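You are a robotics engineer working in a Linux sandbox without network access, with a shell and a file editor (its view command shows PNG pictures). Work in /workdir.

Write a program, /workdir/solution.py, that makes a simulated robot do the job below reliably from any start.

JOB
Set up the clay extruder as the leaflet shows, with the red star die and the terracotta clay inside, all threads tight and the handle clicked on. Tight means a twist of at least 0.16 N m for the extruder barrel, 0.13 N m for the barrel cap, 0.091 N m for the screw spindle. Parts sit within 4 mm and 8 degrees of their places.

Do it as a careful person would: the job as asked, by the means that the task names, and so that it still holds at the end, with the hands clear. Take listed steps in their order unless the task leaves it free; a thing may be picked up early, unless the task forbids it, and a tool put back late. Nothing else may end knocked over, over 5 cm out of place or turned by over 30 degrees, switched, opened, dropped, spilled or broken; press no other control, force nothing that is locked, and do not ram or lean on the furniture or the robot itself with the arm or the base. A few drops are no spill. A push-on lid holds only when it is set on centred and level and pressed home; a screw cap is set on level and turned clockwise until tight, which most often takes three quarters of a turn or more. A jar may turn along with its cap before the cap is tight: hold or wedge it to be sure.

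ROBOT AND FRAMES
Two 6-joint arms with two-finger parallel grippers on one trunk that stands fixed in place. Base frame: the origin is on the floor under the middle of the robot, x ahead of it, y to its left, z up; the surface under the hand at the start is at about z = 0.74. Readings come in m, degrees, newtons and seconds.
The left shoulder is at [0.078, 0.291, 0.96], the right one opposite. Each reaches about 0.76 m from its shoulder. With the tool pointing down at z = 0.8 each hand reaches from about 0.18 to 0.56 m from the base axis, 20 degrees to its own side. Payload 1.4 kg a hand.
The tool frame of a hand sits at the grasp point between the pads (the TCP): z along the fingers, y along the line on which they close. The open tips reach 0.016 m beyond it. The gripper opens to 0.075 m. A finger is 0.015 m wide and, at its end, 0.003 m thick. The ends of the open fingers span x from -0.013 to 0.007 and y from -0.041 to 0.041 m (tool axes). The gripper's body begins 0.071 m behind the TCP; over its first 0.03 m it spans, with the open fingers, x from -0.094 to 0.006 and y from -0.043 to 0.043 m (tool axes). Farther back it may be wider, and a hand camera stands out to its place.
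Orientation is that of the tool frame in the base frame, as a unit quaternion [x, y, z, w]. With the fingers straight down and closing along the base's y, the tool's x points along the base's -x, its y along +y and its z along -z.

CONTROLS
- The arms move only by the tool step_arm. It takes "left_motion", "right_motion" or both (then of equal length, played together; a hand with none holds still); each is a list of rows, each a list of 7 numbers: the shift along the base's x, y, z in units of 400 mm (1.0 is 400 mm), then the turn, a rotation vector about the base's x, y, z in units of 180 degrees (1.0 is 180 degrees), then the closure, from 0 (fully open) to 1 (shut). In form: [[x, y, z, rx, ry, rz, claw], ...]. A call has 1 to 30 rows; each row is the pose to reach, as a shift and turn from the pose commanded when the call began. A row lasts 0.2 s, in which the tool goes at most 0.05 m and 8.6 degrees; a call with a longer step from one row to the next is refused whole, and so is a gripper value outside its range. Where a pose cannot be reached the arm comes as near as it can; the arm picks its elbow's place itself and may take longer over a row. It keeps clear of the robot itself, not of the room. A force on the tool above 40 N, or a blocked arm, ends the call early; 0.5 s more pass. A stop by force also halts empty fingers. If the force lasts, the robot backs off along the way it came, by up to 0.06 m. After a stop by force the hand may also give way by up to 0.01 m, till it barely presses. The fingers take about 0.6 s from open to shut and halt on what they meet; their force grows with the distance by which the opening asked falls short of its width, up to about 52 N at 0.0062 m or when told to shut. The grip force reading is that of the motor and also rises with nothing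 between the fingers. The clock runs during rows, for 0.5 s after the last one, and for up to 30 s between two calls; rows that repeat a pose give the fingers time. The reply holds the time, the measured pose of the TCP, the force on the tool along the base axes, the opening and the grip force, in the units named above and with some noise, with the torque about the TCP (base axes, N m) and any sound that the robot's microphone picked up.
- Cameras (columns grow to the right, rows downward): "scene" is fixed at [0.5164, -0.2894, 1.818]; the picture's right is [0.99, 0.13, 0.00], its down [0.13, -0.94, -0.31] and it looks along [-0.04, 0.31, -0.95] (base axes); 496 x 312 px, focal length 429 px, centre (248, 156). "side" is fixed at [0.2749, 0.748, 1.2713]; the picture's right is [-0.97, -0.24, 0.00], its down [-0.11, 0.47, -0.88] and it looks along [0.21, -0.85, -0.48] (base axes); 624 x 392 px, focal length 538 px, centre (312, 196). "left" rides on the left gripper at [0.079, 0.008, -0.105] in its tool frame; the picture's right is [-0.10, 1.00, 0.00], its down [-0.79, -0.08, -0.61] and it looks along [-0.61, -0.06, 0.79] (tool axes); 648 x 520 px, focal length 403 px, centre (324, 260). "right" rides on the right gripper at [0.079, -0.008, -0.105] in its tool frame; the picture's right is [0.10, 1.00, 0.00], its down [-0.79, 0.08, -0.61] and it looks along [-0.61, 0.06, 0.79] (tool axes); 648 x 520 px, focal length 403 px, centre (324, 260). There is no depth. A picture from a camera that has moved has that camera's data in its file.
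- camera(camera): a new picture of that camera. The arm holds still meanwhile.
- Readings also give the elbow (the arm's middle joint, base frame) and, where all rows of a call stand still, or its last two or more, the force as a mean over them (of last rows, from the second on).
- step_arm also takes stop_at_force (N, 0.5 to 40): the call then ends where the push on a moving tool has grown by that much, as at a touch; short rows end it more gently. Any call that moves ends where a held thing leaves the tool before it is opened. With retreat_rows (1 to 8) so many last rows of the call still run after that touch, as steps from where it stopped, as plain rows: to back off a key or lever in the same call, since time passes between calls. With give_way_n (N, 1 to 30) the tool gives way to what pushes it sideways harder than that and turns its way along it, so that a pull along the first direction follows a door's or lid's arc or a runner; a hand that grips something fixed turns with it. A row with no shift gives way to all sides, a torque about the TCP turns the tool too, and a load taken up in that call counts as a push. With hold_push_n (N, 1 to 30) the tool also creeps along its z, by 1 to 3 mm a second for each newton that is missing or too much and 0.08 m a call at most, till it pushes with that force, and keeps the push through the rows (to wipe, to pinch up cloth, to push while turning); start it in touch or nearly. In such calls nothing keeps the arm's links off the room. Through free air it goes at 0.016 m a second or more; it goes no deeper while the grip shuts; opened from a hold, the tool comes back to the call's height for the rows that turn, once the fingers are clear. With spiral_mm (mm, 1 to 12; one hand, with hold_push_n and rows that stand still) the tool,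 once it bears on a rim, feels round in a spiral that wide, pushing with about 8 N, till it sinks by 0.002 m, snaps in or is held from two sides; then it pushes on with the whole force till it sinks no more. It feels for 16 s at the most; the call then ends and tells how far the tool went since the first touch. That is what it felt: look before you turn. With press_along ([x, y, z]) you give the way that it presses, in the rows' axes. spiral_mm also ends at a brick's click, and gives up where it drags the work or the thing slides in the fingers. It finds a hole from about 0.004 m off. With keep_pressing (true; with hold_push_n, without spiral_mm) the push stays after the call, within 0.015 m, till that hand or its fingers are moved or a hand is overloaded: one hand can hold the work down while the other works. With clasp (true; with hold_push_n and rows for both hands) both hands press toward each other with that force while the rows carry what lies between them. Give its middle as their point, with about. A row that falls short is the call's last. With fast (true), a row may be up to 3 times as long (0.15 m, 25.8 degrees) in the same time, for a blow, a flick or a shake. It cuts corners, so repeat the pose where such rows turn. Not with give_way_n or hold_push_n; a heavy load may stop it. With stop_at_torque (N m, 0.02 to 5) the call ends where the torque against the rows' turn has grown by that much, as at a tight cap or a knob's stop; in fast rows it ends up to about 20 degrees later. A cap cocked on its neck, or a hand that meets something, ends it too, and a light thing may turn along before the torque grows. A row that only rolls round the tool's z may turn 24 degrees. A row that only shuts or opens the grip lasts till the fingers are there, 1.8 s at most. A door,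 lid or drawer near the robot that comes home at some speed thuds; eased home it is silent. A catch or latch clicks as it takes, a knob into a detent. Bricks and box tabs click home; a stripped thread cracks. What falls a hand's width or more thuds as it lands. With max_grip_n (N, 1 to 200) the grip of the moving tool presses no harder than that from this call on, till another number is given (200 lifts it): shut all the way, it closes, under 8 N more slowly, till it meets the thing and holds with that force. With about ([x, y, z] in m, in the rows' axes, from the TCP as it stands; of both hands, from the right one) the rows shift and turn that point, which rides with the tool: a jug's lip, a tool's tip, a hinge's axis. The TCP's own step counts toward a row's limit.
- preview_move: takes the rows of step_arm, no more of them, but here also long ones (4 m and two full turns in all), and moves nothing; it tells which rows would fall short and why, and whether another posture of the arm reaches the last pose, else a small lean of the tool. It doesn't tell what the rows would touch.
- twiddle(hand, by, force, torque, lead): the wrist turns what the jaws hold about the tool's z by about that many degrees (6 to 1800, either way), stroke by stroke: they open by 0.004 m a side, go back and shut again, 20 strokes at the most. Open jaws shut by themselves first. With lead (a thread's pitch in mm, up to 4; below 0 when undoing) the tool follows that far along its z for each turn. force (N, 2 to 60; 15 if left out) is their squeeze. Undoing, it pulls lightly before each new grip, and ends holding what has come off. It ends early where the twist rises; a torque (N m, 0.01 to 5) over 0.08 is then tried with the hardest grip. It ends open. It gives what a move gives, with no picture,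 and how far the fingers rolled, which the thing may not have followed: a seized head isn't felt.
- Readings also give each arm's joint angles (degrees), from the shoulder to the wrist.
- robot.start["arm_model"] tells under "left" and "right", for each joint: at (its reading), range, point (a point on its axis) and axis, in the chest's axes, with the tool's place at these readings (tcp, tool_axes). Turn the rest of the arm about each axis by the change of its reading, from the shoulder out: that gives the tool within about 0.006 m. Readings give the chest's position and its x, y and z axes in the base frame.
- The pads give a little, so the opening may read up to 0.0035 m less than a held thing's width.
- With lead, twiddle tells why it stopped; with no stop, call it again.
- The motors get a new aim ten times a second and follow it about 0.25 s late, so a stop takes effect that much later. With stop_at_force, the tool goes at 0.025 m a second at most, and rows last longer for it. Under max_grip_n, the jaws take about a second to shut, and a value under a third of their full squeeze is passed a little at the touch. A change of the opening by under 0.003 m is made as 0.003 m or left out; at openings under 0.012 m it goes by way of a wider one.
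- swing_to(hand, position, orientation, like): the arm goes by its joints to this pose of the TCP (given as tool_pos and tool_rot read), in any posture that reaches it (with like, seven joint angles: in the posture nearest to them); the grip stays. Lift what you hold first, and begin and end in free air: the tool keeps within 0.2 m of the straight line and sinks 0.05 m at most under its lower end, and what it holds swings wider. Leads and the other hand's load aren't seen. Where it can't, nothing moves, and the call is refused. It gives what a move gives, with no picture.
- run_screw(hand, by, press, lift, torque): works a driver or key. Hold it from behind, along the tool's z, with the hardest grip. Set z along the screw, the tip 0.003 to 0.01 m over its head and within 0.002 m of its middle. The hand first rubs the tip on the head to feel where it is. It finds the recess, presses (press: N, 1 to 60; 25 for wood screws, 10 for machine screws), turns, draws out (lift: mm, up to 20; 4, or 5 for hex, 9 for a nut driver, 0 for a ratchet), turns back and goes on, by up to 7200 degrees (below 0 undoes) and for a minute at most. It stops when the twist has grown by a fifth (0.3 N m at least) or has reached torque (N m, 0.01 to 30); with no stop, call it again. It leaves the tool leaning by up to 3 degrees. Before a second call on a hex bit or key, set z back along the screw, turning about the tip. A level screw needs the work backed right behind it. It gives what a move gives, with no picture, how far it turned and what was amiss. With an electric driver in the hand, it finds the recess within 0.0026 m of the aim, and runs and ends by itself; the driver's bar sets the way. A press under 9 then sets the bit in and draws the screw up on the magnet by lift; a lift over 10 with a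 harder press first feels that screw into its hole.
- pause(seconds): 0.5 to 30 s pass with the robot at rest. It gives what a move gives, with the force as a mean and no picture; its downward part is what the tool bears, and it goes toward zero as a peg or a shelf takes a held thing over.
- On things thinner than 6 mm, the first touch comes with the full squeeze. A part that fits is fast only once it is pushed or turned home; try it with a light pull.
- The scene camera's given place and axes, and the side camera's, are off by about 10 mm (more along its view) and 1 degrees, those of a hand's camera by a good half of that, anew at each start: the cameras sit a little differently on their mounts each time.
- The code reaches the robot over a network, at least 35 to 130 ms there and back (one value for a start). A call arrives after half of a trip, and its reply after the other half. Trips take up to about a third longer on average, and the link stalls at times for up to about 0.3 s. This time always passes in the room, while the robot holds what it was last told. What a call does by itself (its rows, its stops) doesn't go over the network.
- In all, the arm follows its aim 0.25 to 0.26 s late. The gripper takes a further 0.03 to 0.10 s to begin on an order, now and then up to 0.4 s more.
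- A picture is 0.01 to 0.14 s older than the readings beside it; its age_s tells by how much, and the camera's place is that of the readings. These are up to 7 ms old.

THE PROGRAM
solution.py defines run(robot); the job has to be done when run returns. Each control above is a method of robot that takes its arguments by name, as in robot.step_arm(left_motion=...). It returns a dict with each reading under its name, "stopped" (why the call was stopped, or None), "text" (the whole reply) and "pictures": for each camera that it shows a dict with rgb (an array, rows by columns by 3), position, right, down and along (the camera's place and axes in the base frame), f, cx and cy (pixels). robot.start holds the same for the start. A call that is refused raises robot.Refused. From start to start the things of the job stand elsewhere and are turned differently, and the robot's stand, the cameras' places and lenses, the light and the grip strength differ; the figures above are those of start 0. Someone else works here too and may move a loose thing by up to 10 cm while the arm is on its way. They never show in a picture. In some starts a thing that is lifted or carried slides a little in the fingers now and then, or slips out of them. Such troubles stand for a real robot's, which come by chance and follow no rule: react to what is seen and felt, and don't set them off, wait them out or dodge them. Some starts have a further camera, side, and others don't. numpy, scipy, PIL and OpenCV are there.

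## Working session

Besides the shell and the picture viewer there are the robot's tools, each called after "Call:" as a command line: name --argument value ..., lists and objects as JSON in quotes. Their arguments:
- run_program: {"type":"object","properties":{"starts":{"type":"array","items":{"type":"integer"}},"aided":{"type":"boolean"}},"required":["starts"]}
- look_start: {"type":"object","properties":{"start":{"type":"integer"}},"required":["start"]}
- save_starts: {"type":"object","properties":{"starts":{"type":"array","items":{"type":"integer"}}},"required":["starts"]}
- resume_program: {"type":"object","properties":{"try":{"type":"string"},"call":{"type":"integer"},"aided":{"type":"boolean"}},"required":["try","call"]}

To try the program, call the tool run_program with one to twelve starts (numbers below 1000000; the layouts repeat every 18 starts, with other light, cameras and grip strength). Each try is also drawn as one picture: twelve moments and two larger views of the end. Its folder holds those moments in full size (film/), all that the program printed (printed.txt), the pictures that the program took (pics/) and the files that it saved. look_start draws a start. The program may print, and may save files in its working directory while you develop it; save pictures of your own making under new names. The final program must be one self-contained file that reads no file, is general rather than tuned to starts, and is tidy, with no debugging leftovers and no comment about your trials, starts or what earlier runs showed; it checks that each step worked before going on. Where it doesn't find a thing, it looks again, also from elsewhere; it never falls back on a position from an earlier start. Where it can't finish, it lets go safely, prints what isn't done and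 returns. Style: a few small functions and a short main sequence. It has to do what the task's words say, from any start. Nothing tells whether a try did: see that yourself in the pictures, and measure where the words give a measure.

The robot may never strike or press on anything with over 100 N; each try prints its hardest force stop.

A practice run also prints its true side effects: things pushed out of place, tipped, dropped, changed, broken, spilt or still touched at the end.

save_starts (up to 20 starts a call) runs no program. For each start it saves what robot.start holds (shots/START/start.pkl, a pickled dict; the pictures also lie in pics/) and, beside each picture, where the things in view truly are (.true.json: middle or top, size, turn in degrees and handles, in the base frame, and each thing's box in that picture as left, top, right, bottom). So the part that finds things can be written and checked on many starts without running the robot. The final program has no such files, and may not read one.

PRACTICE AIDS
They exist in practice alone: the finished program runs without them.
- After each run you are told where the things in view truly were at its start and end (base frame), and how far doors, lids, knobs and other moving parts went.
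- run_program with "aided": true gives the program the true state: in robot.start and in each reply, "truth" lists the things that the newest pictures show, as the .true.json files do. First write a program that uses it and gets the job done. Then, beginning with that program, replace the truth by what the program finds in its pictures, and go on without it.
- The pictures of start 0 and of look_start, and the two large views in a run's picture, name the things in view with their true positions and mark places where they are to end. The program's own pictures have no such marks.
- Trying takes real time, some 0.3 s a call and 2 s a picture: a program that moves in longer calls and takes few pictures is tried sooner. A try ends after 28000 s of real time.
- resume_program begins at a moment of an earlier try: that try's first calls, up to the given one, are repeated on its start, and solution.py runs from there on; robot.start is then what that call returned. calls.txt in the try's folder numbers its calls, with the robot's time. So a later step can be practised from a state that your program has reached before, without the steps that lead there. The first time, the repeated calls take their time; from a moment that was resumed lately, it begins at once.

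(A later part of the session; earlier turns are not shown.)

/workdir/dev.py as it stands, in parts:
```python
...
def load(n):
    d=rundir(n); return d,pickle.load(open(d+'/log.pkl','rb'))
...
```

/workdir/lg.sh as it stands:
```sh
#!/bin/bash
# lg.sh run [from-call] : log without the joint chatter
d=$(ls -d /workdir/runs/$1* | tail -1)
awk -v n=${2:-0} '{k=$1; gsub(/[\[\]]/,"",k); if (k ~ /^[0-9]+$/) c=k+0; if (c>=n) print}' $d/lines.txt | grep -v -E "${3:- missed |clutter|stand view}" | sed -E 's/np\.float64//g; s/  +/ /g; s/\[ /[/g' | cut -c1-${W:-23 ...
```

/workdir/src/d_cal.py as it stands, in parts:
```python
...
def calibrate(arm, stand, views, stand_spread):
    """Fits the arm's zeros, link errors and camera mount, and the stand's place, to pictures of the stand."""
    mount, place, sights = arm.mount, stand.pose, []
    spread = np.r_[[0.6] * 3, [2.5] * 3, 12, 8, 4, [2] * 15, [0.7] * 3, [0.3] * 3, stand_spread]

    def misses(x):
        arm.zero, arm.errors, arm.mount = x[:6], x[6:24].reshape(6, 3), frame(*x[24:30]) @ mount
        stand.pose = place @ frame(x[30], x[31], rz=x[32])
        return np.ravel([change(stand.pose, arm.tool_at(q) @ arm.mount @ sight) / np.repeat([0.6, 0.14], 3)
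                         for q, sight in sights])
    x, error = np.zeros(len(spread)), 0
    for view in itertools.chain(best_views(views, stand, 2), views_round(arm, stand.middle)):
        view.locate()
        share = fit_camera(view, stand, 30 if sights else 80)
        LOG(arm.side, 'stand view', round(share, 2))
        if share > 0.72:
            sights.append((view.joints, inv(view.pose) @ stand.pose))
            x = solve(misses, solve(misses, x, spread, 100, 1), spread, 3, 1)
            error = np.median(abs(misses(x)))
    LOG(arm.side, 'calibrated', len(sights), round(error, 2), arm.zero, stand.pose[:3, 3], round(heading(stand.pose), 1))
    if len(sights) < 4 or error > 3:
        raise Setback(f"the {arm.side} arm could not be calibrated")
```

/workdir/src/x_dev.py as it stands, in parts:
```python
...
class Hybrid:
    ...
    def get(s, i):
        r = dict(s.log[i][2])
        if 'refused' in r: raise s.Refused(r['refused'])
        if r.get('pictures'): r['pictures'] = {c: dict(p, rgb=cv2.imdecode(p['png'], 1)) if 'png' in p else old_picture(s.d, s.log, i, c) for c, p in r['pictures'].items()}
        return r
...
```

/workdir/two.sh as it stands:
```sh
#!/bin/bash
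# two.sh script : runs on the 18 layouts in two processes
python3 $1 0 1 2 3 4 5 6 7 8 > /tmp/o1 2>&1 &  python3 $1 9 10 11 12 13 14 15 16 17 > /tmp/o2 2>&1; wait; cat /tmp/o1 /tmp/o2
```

```bash
cd /workdir && export OMP_NUM_THREADS=1 OPENBLAS_NUM_THREADS=1 && time ./two.sh t_s5.py && time ./two.sh t_s6.py
```

```text
0 15 s 0.72 0.78 0.78 0.84 0.81 0.85 0.92 0.8 0.86 0.89 0.91 0.72 0.71 0.73 0.79 0.87 0.85 0.84 0.79 0.85 0.85 0.91 [['11', '0.62'], ['9', '0.6']] [ 0.62 -6.84 -0.56]
1 17 s 0.86 0.88 0.84 0.95 0.87 0.84 0.92 0.94 0.89 0.92 0.83 0.78 0.76 0.9 0.85 0.92 0.86 0.85 0.9 0.89 0.87 0.89 [['11', '0.62'], ['11', '0.54']] [ -5.4  -13.41  -0.82]
2 15 s 0.87 0.76 0.84 0.83 0.78 0.79 0.83 0.79 0.87 0.79 0.81 0.78 0.84 0.87 0.83 0.83 0.78 0.86 0.82 0.9 0.83 [['11', '0.82'], ['10', '0.87']] [ 4.7   0.41 -0.12]
3 16 s 0.94 0.75 0.94 0.82 0.92 0.85 0.85 0.89 0.84 0.89 0.8 0.87 0.89 0.92 0.89 0.88 0.83 0.93 0.92 0.87 0.85 [['11', '0.57'], ['10', '0.75']] [-2.1   4.82  0.58]
4 14 s 0.82 0.83 0.76 0.49 0.83 0.86 0.81 0.92 0.83 0.82 0.91 0.8 0.75 0.88 0.84 0.81 0.85 0.82 0.86 0.87 0.9 0.93 [['10', '0.78'], ['11', '0.68']] [ 7.59 -6.41 -0.55]
5 15 s 0.81 0.73 0.89 0.87 0.77 0.9 0.85 0.85 0.89 0.82 0.79 0.81 0.92 0.87 0.76 0.86 0.82 0.87 0.87 0.83 0.86 [['11', '0.72'], ['10', '0.72']] [ 2.62 -6.39 -0.39]
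6 13 s 0.89 0.86 0.83 0.76 0.86 0.91 0.79 0.5 0.86 0.88 0.96 0.72 0.81 0.83 0.82 0.79 0.78 0.86 0.83 0.81 0.82 [['10', '0.71'], ['9', '0.59']] [ 0.03 -5.49 -0.38]
7 14 s 0.85 0.89 0.81 0.83 0.93 0.92 0.79 0.89 0.8 0.86 0.86 0.74 0.87 0.84 0.77 0.9 0.88 0.86 0.83 0.85 0.98 [['11', '0.58'], ['10', '0.66']] [ 10.42 -13.37  -1.03]
8 13 s 0.91 0.84 0.92 0.96 0.88 0.84 0.97 0.87 0.92 0.86 0.88 0.81 0.89 0.87 0.81 0.84 0.8 0.89 0.93 0.77 0.89 [['11', '0.58'], ['10', '0.72']] [-7.34  0.44 -0.02]
9 15 s 0.86 0.9 0.81 0.86 0.86 0.9 0.92 0.86 0.94 0.89 0.84 0.74 0.88 0.83 0.85 0.83 0.89 0.88 0.84 0.83 0.92 [['11', '0.58'], ['10', '0.76']] [-1.04  9.64  0.41]
10 16 s 0.75 0.93 0.83 0.8 0.85 0.86 0.89 0.8 0.91 0.87 0.88 0.77 0.87 0.84 0.84 0.9 0.81 0.82 0.89 0.87 0.93 [['11', '0.57'], ['10', '0.76']] [11.37  2.74 -0.  ]
11 13 s 0.79 0.83 0.75 0.75 0.78 0.84 0.81 0.66 0.71 0.81 0.89 0.77 0.86 0.83 0.84 0.82 0.8 0.85 0.9 0.79 0.86 [['9', '0.51'], ['10', '0.59']] [-6.24 -2.23 -0.16]
12 15 s 0.88 0.86 0.83 0.79 0.88 0.85 0.82 0.85 0.93 0.85 0.88 0.85 0.91 0.86 0.79 0.94 0.84 0.89 0.87 0.86 0.85 [['11', '0.59'], ['10', '0.93']] [10.51 -3.73 -0.22]
the right arm could not be calibrated
13 8 s 0.57 0.93 0.88 0.68 0.96 0.93 0.81 0.91 0.94 0.89 0.86 [['9', '0.86'], ['0', '0']] [ -7.16 -12.25  -0.46]
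14 14 s 0.92 0.96 0.86 0.82 0.82 0.84 0.8 0.69 0.86 0.85 0.8 0.74 0.86 0.79 0.8 0.79 0.78 0.85 0.82 0.89 0.85 [['10', '0.61'], ['10', '0.9']] [-2.54 -0.54  0.1 ]
15 15 s 0.85 0.83 0.89 0.91 0.9 0.88 0.91 0.86 0.8 0.85 0.82 0.92 0.9 0.89 0.87 0.88 0.89 0.9 0.81 0.86 0.81 [['11', '0.54'], ['10', '0.8']] [-5.69 -2.93 -0.31]
16 15 s 0.81 0.84 0.79 0.88 0.87 0.82 0.86 0.82 0.85 0.84 0.89 0.76 0.87 0.8 0.86 0.76 0.85 0.81 0.74 0.83 0.87 [['11', '0.51'], ['10', '0.62']] [-6.65  2.41  0.43]
17 15 s 0.93 0.87 0.49 0.91 0.83 0.93 0.96 0.78 0.92 0.9 0.87 0.9 0.87 0.85 0.82 0.89 0.89 0.87 0.86 0.88 0.91 [['10', '0.48'], ['10', '0.94']] [-5.99  0.54  0.22]
0 bar 0.63/0.27 3 | han 0.73/0.23 1 | cap 0.78/0 3 | spi 0.57/0.3 2 a2 | cla 0.78/0.57 3 | die 0.82/0 1 | pis 0.78/0 2 7 s
1 bar 0.63/0.29 6 | han 0.73/0.22 1 | cap 0.75/0.17 2 | spi 0.62/0.3 4 a1 | cla 0.77/0.54 7 | die 0.8/0 1 | pis 0.81/0 4 8 s
2 bar 0.67/0.29 2 a1 | han 0.74/0.2 2 | cap 0.77/0.18 2 | spi 0.5/0.16 2 a2 | cla 0.82/0.24 1 | die 0.78/0 0 | pis 0.74/0 3 7 s
3 bar 0.66/0.24 9 | han 0.8/0.32 2 | cap 0.79/0.15 2 | spi 0.58/0.14 8 a1 | cla 0.81/0.16 8 | die 0.83/0 1 | pis 0.82/0 3 8 s
4 bar 0.67/0.32 10 | han 0.74/0.16 3 | cap 0.8/0.16 2 | spi 0.53/0.33 2 a2 | cla 0.79/0.2 4 | die 0.8/0 2 | pis 0.8/0 2 8 s
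5 bar 0.63/0.33 1 | han 0.76/0.19 1 | cap 0.76/0.16 5 | spi 0.6/0.18 2 | cla 0.83/0.01 1 | die 0.83/0 2 | pis 0.8/0 2 7 s
6 bar 0.55/0.26 1 | han 0.76/0.25 1 | cap 0.79/0.13 1 | spi 0.55/0.29 12 a2 | cla 0.79/0.65 3 | die 0.8/0 0 | pis 0.79/0 2 7 s
7 bar NONE [(0.28, 499, -130), (0.17, 593, 157)] true [275. 177.] | han 0.75/0.26 1 | cap 0.79/0.19 1 | spi 0.56/0.4 15 a2!!! | cla 0.75/0 2 | die 0.83/0 1 | pis 0.82/0 1 7 s
8 bar NONE [(0.25, 433, 79), (0.2, 398, 139)] true [298. 360.] | han 0.72/0.16 4 a1 | cap 0.79/0.15 3 | spi 0.6/0.31 2 a1 | cla 0.7/0 2 | die 0.83/0 3 | pis 0.78/0 4 6 s
9 bar 0.66/0.31 2 | han 0.78/0.28 2 | cap 0.81/0.23 2 | spi 0.64/0.2 2 | cla 0.84/0.28 1 | die 0.85/0 2 | pis 0.81/0 2 7 s
10 bar 0.69/0.31 3 | han 0.77/0.18 1 | cap 0.78/0.13 3 | spi 0.47/0.28 2 | cla 0.8/0.26 3 | die 0.82/0 2 | pis 0.62/0 2 7 s
11 bar 0.67/0.33 6 | han 0.7/0.21 2 | cap 0.77/0 2 | spi 0.5/0.3 8 a2 | cla 0.79/0.22 5 | die 0.81/0 1 | pis 0.78/0 1 7 s
12 bar 0.62/0.33 5 | han 0.77/0.19 2 | cap 0.79/0.12 1 | spi 0.6/0.15 4 a3 | cla 0.8/0 1 | die 0.81/0 4 | pis 0.82/0 1 6 s
13 bar 0.62/0.33 4 | han 0.69/0.16 4 | cap 0.76/0.14 1 | spi 0.51/0.33 1 a3 | cla 0.8/0.38 9 | die 0.68/0 1 | pis 0.78/0 2 5 s
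14 bar 0.63/0.4 3 a1 | han 0.76/0.17 2 | cap 0.78/0.15 1 | spi 0.54/0.28 2 a3 | cla 0.8/0 3 | die 0.82/0 2 | pis 0.8/0 2 6 s
15 bar 0.64/0.31 1 | han 0.77/0.24 2 | cap 0.81/0.09 3 | spi 0.45/0.23 3 | cla 0.8/0.64 3 | die 0.81/0 2 | pis 0.81/0 3 7 s
16 bar 0.67/0.34 4 | han 0.68/0.16 3 | cap 0.79/0.12 2 | spi 0.6/0.27 1 | cla 0.81/0.55 3 | die 0.8/0 3 | pis 0.68/0 2 6 s
17 bar 0.67/0.35 3 | han 0.75/0.15 2 | cap 0.78/0.18 1 | spi 0.54/0.21 2 | cla 0.81/0 2 | die 0.84/0 3 | pis 0.83/0 1 7 s
real	2m14.377s
user	4m15.405s
sys	0m2.834s

real	1m7.897s
user	2m7.450s
sys	0m1.084s
```

```bash
cd /workdir && sed -i 's/if share > 0.72:/if share > 0.66:/' src/d_cal.py && ./lg.sh 023 161 | head -70; python3 - <<'E'
import pickle,glob
import numpy as np
for d in sorted(glob.glob('/workdir/runs/02[56]_*')):
    log=pickle.load(open(d+'/log.pkl','rb')); first={}; out=[]
    for i,l in enumerate(log):
        for t in l[2].get('truth') or []:
            c=np.array(t['centre'])*1000
            if t['name'] in first and np.linalg.norm(first[t['name']]-c)>5: out.append((i,t['name'],first[t['name']].round(),c.round()))
            first[t['name']]=c
    print(d[-12:],out)
E
```

```text
[161] measure [0.89 1. 0.89 0.81] tower [-0.2 3.6 -0.7 -0.2] part [-0.1 0.1 148.4 0. 0.3 -0. ]
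[161] TRUTH spindle [0.5 0. 148.5] -123.0 0 stand [460. 303.] -88.0
[161] CHECKPOINT spindle 161
[161] PICK handle left 0.98 30 0 t 1161.1
[164] confirm 0.85 [-4 18] 0.35
[164] pregrasp [4.8 -5.1 5.3 0. 0. 0.5]
[165] settle [-7.5 1.11 -4.97 0.25 0.83 -0.24] 9.11
[166] settle [-2.56 1.28 -2.34 0.14 0.41 0.11] 3.72
[168] settle [-4.99 2.78 -6.17 0.37 0.68 -0.03] 8.44
[169] settle [2.59 -0.4 0.09 -0.23 -0.31 0.23] 2.66
[170] settle [-0.48 0.17 -1.04 -0.17 0.07 0.33] 1.21
[170] miss [0.5 -0.2 1.7 0.3 -0.1 -1.1]
[173] in hand 0.96 1 [0.4 0.3 1.9 0.6 0.2 -0.2] gap 21.8
[173] TRUTH handle [619. 102. 808.] 151.0 1 model [623.1 95.6 811.8]
[173] CHECKPOINT handle_held 173
[177] in hand 0.97 1 [-0.2 -0.6 0.7 0.1 0.1 -0.1] gap 21.8
[177] gauge [0.97 0.83 0.87 0.96] held [-0.5 -0.8 1.2 0.5 -0.1 -0.4] tower [0.6 -0.6 -0.4 0.3] rel [2.2 -0.1 256.3 -1.8 0.5 1.2]
[177] TRUTH handle [3.5 0. 256. ] -179.0 2 stand [460. 303.] -88.0
[180] gauge [0.94 0.97 0.88 0.97] held [-0. 0.1 0.2 0.3 -0.2 -0.1] tower [-0.1 -1.1 -0.1 0.5] rel [-1.8 0.6 231. 0.6 0.1 0.8]
[180] TRUTH handle [-0.5 1. 231. ] -179.0 0 stand [460. 303.] -88.0
[180] settle [1.63 -0.61 0.72 0.07 -0.76 0.07] 2.03
[181] settle [-0.81 0.4 -1.9 0.32 0.12 -0.07] 2.13
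[182] settle [-0.88 0.14 0.24 0.15 -0.45 0.05] 1.04
[183] settle [-0.87 0.13 0.24 0.14 -0.45 0.12] 1.04
[184] settle [-0.87 0.17 0.24 0.13 -0.45 0.16] 1.04
[185] settle [-0.92 -0.21 0.2 0.04 -0.45 0.18] 1.08
[186] settle [-0.9 0.4 0.19 0.19 -0.38 0.13] 1.1
[187] settled [0.4 0.6 233.1 -0.2 0. -0. ]
[188] sunk [0.8 0.8 223.9 1.1 0. 0. ] [-4.7, 0.1, 1.6]
[189] landed [-1.5 -0.5 219.5 0.5 0.1 1. ] [8.4, 1.8, 3.2]
[191] in hand 0.97 1 [-0.1 -0.2 -0.7 -0.2 0.1 0.1] gap 21.8
[191] gauge [0.98 0.93 0.93 0.94] held [-0.4 -0.3 -0.3 -0.1 -0.1 0. ] tower [0.1 -0.3 0.7 0.4] rel [-1.4 -0.5 219.2 0.4 -0. 1. ]
[191] TRUTH handle [-0.5 0. 220. ] -179.0 1 stand [460. 303.] -88.0
[192] press 4 [-0.9 0.5 216.9 -0.3 0.2 1. ] [5.0, -1.1, 5.5] []
[192] TRUTH handle [-0.5 0. 218. ] -179.0 1 stand [460. 303.] -88.0
[193] press 8 [-0.9 -1.3 214. 0.2 0.1 0.9] [-7.8, 1.3, 5.6] []
[193] TRUTH handle [0.5 -1. 217. ] -179.0 1 stand [460. 303.] -88.0
[194] press 12 [-0.3 1.9 213.3 0.4 -0.1 1.3] [-7.2, -1.3, 11.4] []
[194] TRUTH handle [0.5 0. 217. ] -179.0 1 stand [460. 303.] -88.0
[195] press 16 [-1. -2.4 214.4 0.2 0.4 0.6] [2.9, 0.4, 13.7] []
[195] TRUTH handle [0.5 0. 217. ] -179.0 1 stand [460. 303.] -88.0
[196] press 20 [-1.2 1.9 207.9 1. -0.1 1.2] [-7.5, 0.1, 17.5] []
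[196] TRUTH handle [0.5 0. 216. ] -179.0 1 stand [460. 303.] -88.0
[197] press 24 [-1.7 -2.3 211.7 0.4 0.2 0.8] [-0.7, 2.3, 18.9] []
[197] TRUTH handle [0.5 0. 216. ] -179.0 1 stand [460. 303.] -88.0
[198] press 28 [-3.1 1.1 209.1 0.6 0. 1.1] [-2.0, 0.8, 21.6] []
[198] TRUTH handle [0.5 0. 216. ] -179.0 1 stand [460. 303.] -88.0
[199] press 32 [-3.8 -1. 202.1 1.6 -0.1 0.8] [-8.3, 1.5, 27.1] []
[199] TRUTH handle [0.5 0. 216. ] -179.0 1 stand [460. 303.] -88.0
[200] press 36 [-4.6 0.3 203.2 1.4 -0. 1.1] [-0.8, 0.7, 27.8] []
[200] TRUTH handle [0.5 0. 216. ] -179.0 1 stand [460. 303.] -88.0
[204] measure [0.41 0.28 0.81 0.89] tower [-5.2 1.6 -2. 0. ] part [-0.8 -0.4 214.5 -0.7 -1. -0. ]
[204] TRUTH handle [0.5 0. 216. ] -179.0 0 stand [460. 303.] -88.0
[204] CHECKPOINT handle 204
s/025_start0 []
s/025_start1 []
/025_start10 []
/025_start11 []
s/025_start2 []
s/025_start3 []
s/025_start4 []
s/025_start5 []
s/025_start6 []
s/025_start7 []
s/025_start8 []
s/025_start9 []
/026_start12 []
/026_start13 []
/026_start14 []
/026_start15 []
/026_start16 []
/026_start17 []
```

```bash
cd /workdir && ./lg.sh 023 138 'missed|settle|CHECK' | head -24; ./lg.sh 022 55 'missed|settle|CHECK' | head -22; python3 - <<'E'
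import pickle,re,collections,glob
for d in ('019_start8','022_start8','023_start8'):
    log=pickle.load(open('/workdir/runs/'+d+'/log.pkl','rb')); C=collections.Counter()
    for i,l in enumerate(log[1:]):
        for x in l[2].get('text','').split('\n'):
            if not re.match(r'(t|left_|right_|chest)[\w ]*:',x): C[re.sub(r'[-\d.]+','#',x)[:150]]+=1
    print(d,C.most_common(20))
E
```

```text
[138] back t 1100.4 50.2 [0.5 1.1 1.6] gap 50.8 F [3.7, -1.7, -0.5] Mz 0.02 z 151.5 -93.0 0 stand [460. 303.] -88.0
[139] probe t 1102.5 45.5 [-2.4 1.6 0.2] gap 25.7 F [5.6, -3.0, 3.7] Mz 0.11 z 151.5 -97.0 0 stand [460. 303.] -88.0
[140] stroke t 1107.7 -49.4 [-0.8 3.3 -2.6] gap 25.3 F [-8.7, -2.6, 6.6] Mz 0.06 z 150.5 172.0 0 stand [460. 303.] -88.0
[143] measure [0.79 1. 0.88 0.87] tower [0. 0.3 0. 0.2] part [-0. 0.4 150.9 1.4 0.2 -0. ]
[143] TRUTH spindle [0.5 0. 150.5] 172.0 0 stand [460. 303.] -88.0
[144] back t 1115.7 49.7 [0.6 0. -1.2] gap 51.3 F [0.1, 0.6, -2.7] Mz -0.07 z 150.5 172.0 0 stand [460. 303.] -88.0
[145] probe t 1117.7 45.4 [-2.2 1. -2.3] gap 25.8 F [6.8, -3.8, 2.2] Mz 0.11 z 150.5 168.0 0 stand [460. 303.] -88.0
[146] stroke t 1122.5 -49.2 [-1.1 4. -4.9] gap 25.8 F [-7.7, -3.4, 4.8] Mz 0.12 z 149.5 73.0 0 stand [460. 303.] -88.0
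[147] back t 1127.9 50.0 [0.7 0.4 1. ] gap 50.8 F [1.0, -0.9, -2.1] Mz -0.04 z 149.5 73.0 0 stand [460. 303.] -88.0
[148] probe t 1130.0 45.4 [-2.4 0. -0.7] gap 25.7 F [5.7, -2.2, 4.3] Mz 0.13 z 149.5 68.0 0 stand [460. 303.] -88.0
[149] stroke t 1134.4 -49.4 [-1.4 4. -3.3] gap 25.7 F [-8.3, -3.0, 5.7] Mz 0.07 z 148.5 -28.0 0 stand [460. 303.] -88.0
[150] back t 1140.0 50.1 [0.9 -1. 0.5] gap 50.5 F [2.6, -1.9, -1.5] Mz 0.0 z 148.5 -28.0 0 stand [460. 303.] -88.0
[151] probe t 1142.0 45.2 [-3.3 0.8 -1.1] gap 25.3 F [5.6, -3.3, 4.3] Mz 0.15 z 148.5 -33.0 0 stand [460. 303.] -88.0
[152] stroke t 1147.2 -48.4 [-1.5 3.2 -1.5] gap 25.3 F [-1.0, -0.9, 2.1] Mz 0.29 STOP z 148.5 -123.0 0 stand [460. 303.] -88.0
[155] back t 1153.9 49.8 [-0.3 -1.5 -1.6] gap 51.3 F [0.0, -0.4, -2.8] Mz -0.03 z 148.5 -123.0 0 stand [460. 303.] -88.0
[156] probe t 1156.2 45.6 [-4.1 -0. -2.5] gap 25.3 F [5.6, -4.0, 3.1] Mz 0.31 z 148.5 -123.0 0 stand [460. 303.] -88.0
[157] probe t 1157.4 42.3 [-4.3 0.5 -2.9] gap 25.3 F [5.1, -4.3, 4.5] Mz 0.57 z 148.5 -123.0 0 stand [460. 303.] -88.0
[161] measure [0.89 1. 0.89 0.81] tower [-0.2 3.6 -0.7 -0.2] part [-0.1 0.1 148.4 0. 0.3 -0. ]
[161] TRUTH spindle [0.5 0. 148.5] -123.0 0 stand [460. 303.] -88.0
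[161] PICK handle left 0.98 30 0 t 1161.1
[164] confirm 0.85 [-4 18] 0.35
[164] pregrasp [4.8 -5.1 5.3 0. 0. 0.5]
[170] miss [0.5 -0.2 1.7 0.3 -0.1 -1.1]
[173] in hand 0.96 1 [0.4 0.3 1.9 0.6 0.2 -0.2] gap 21.8
[55] stroke t 730.4 -49.3 [-0.1 1.2 -3.4] gap 37.7 F [-5.6, -4.6, 7.9] Mz 0.09 z 144.0 135.0 0 stand [463. 301.] -91.0
[56] back t 735.7 50.0 [0.1 0.9 0.1] gap 63.6 F [-3.3, 1.1, -1.0] Mz -0.03 z 144.0 134.0 0 stand [463. 301.] -91.0
[57] probe t 737.8 46.0 [-0.6 1.3 -1.3] gap 37.7 F [3.7, -2.6, 7.6] Mz 0.15 z 144.0 130.0 0 stand [463. 301.] -91.0
[58] stroke t 741.8 -50.0 [-0.1 1.2 -2.6] gap 37.7 F [-6.5, -2.7, 6.6] Mz 0.07 z 143.0 34.0 0 stand [463. 301.] -91.0
[61] measure [0.98 0.96 0.97 0.86] tower [0.4 -0.6 -0.2 -0. ] part [-0.1 -0.1 142. -0.2 -0.3 -0. ]
[61] TRUTH cap [0.5 0. 143. ] 34.0 0 stand [463. 301.] -91.0
[62] back t 749.3 50.1 [0.2 0.6 0.3] gap 63.8 F [-0.4, 0.0, -0.8] Mz -0.03 z 143.0 34.0 0 stand [463. 301.] -91.0
[63] probe t 751.5 46.1 [-1.5 1.4 -1.3] gap 37.7 F [2.2, -3.0, 7.9] Mz 0.16 z 143.0 30.0 0 stand [463. 301.] -91.0
[64] stroke t 755.3 -49.6 [-1.2 2.3 -2.8] gap 37.7 F [-7.5, -4.3, 7.2] Mz 0.12 z 143.0 -66.0 0 stand [463. 301.] -91.0
[65] back t 760.7 50.2 [0.7 0.7 1. ] gap 63.8 F [-1.7, 0.8, -1.2] Mz 0.0 z 143.0 -66.0 0 stand [463. 301.] -91.0
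[66] probe t 762.7 46.2 [-0.9 1.9 -0.4] gap 37.7 F [3.2, -3.0, 7.5] Mz 0.13 z 143.0 -70.0 0 stand [463. 301.] -91.0
[67] stroke t 766.7 -49.0 [-0.4 1.5 -2.1] gap 37.7 F [-8.0, -4.0, 7.9] Mz 0.32 z 142.0 -165.0 0 stand [463. 301.] -91.0
[68] back t 772.0 50.2 [0.3 -0.6 0.9] gap 63.8 F [-1.1, 1.4, -1.7] Mz -0.01 z 142.0 -165.0 0 stand [463. 301.] -91.0
[69] probe t 774.1 46.1 [-2.2 0.5 -1.1] gap 37.6 F [3.2, -4.5, 6.9] Mz 0.35 z 142.0 -169.0 0 stand [463. 301.] -91.0
[70] probe t 775.3 42.7 [-2.4 0.8 -0.9] gap 37.6 F [3.0, -3.9, 8.5] Mz 0.4 z 142.0 -172.0 0 stand [463. 301.] -91.0
[71] probe t 776.5 39.4 [-2.6 1.3 -1. ] gap 37.6 F [2.5, -4.9, 9.5] Mz 0.79 z 142.0 -175.0 0 stand [463. 301.] -91.0
[75] measure [1. 1. 1. 0.84] tower [-0.5 1.2 0.3 -0.1] part [0.1 0.2 141.4 0. -0.2 -0. ]
[75] TRUTH cap [0.5 0. 142. ] -175.0 0 stand [463. 301.] -91.0
[75] PICK spindle left 0.78 120 0 t 780.2
[78] confirm 0.64 [-10 14] 0.37
[78] pregrasp [6.6 -3.9 1.1 -0. -0. 0.5]
[81] miss [0.6 0.2 -1.3 -0.1 -0.1 -0.2]
019_start8 [("left joints allow a turn about the tool's z of: [#, #]", 217), ('taken', 63), ("right joints allow a turn about the tool's z of: [#, #]", 11), ('stopped in row # (left hand): the torque grew by the amount asked; the commanded pose is now the measured one', 3), ('left hand out of reach, approached as far as the arm can: row # (row #: the arm would meet the other arm; short by # m and # degrees)', 1)]
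022_start8 [("left joints allow a turn about the tool's z of: [#, #]", 68), ('taken', 20), ("right joints allow a turn about the tool's z of: [#, #]", 3)]
023_start8 [("left joints allow a turn about the tool's z of: [#, #]", 157), ('taken', 39), ("right joints allow a turn about the tool's z of: [#, #]", 4), ('stopped in row # (left hand): the torque grew by the amount asked; the commanded pose is now the measured one', 4), ('heard: snap', 1)]
```

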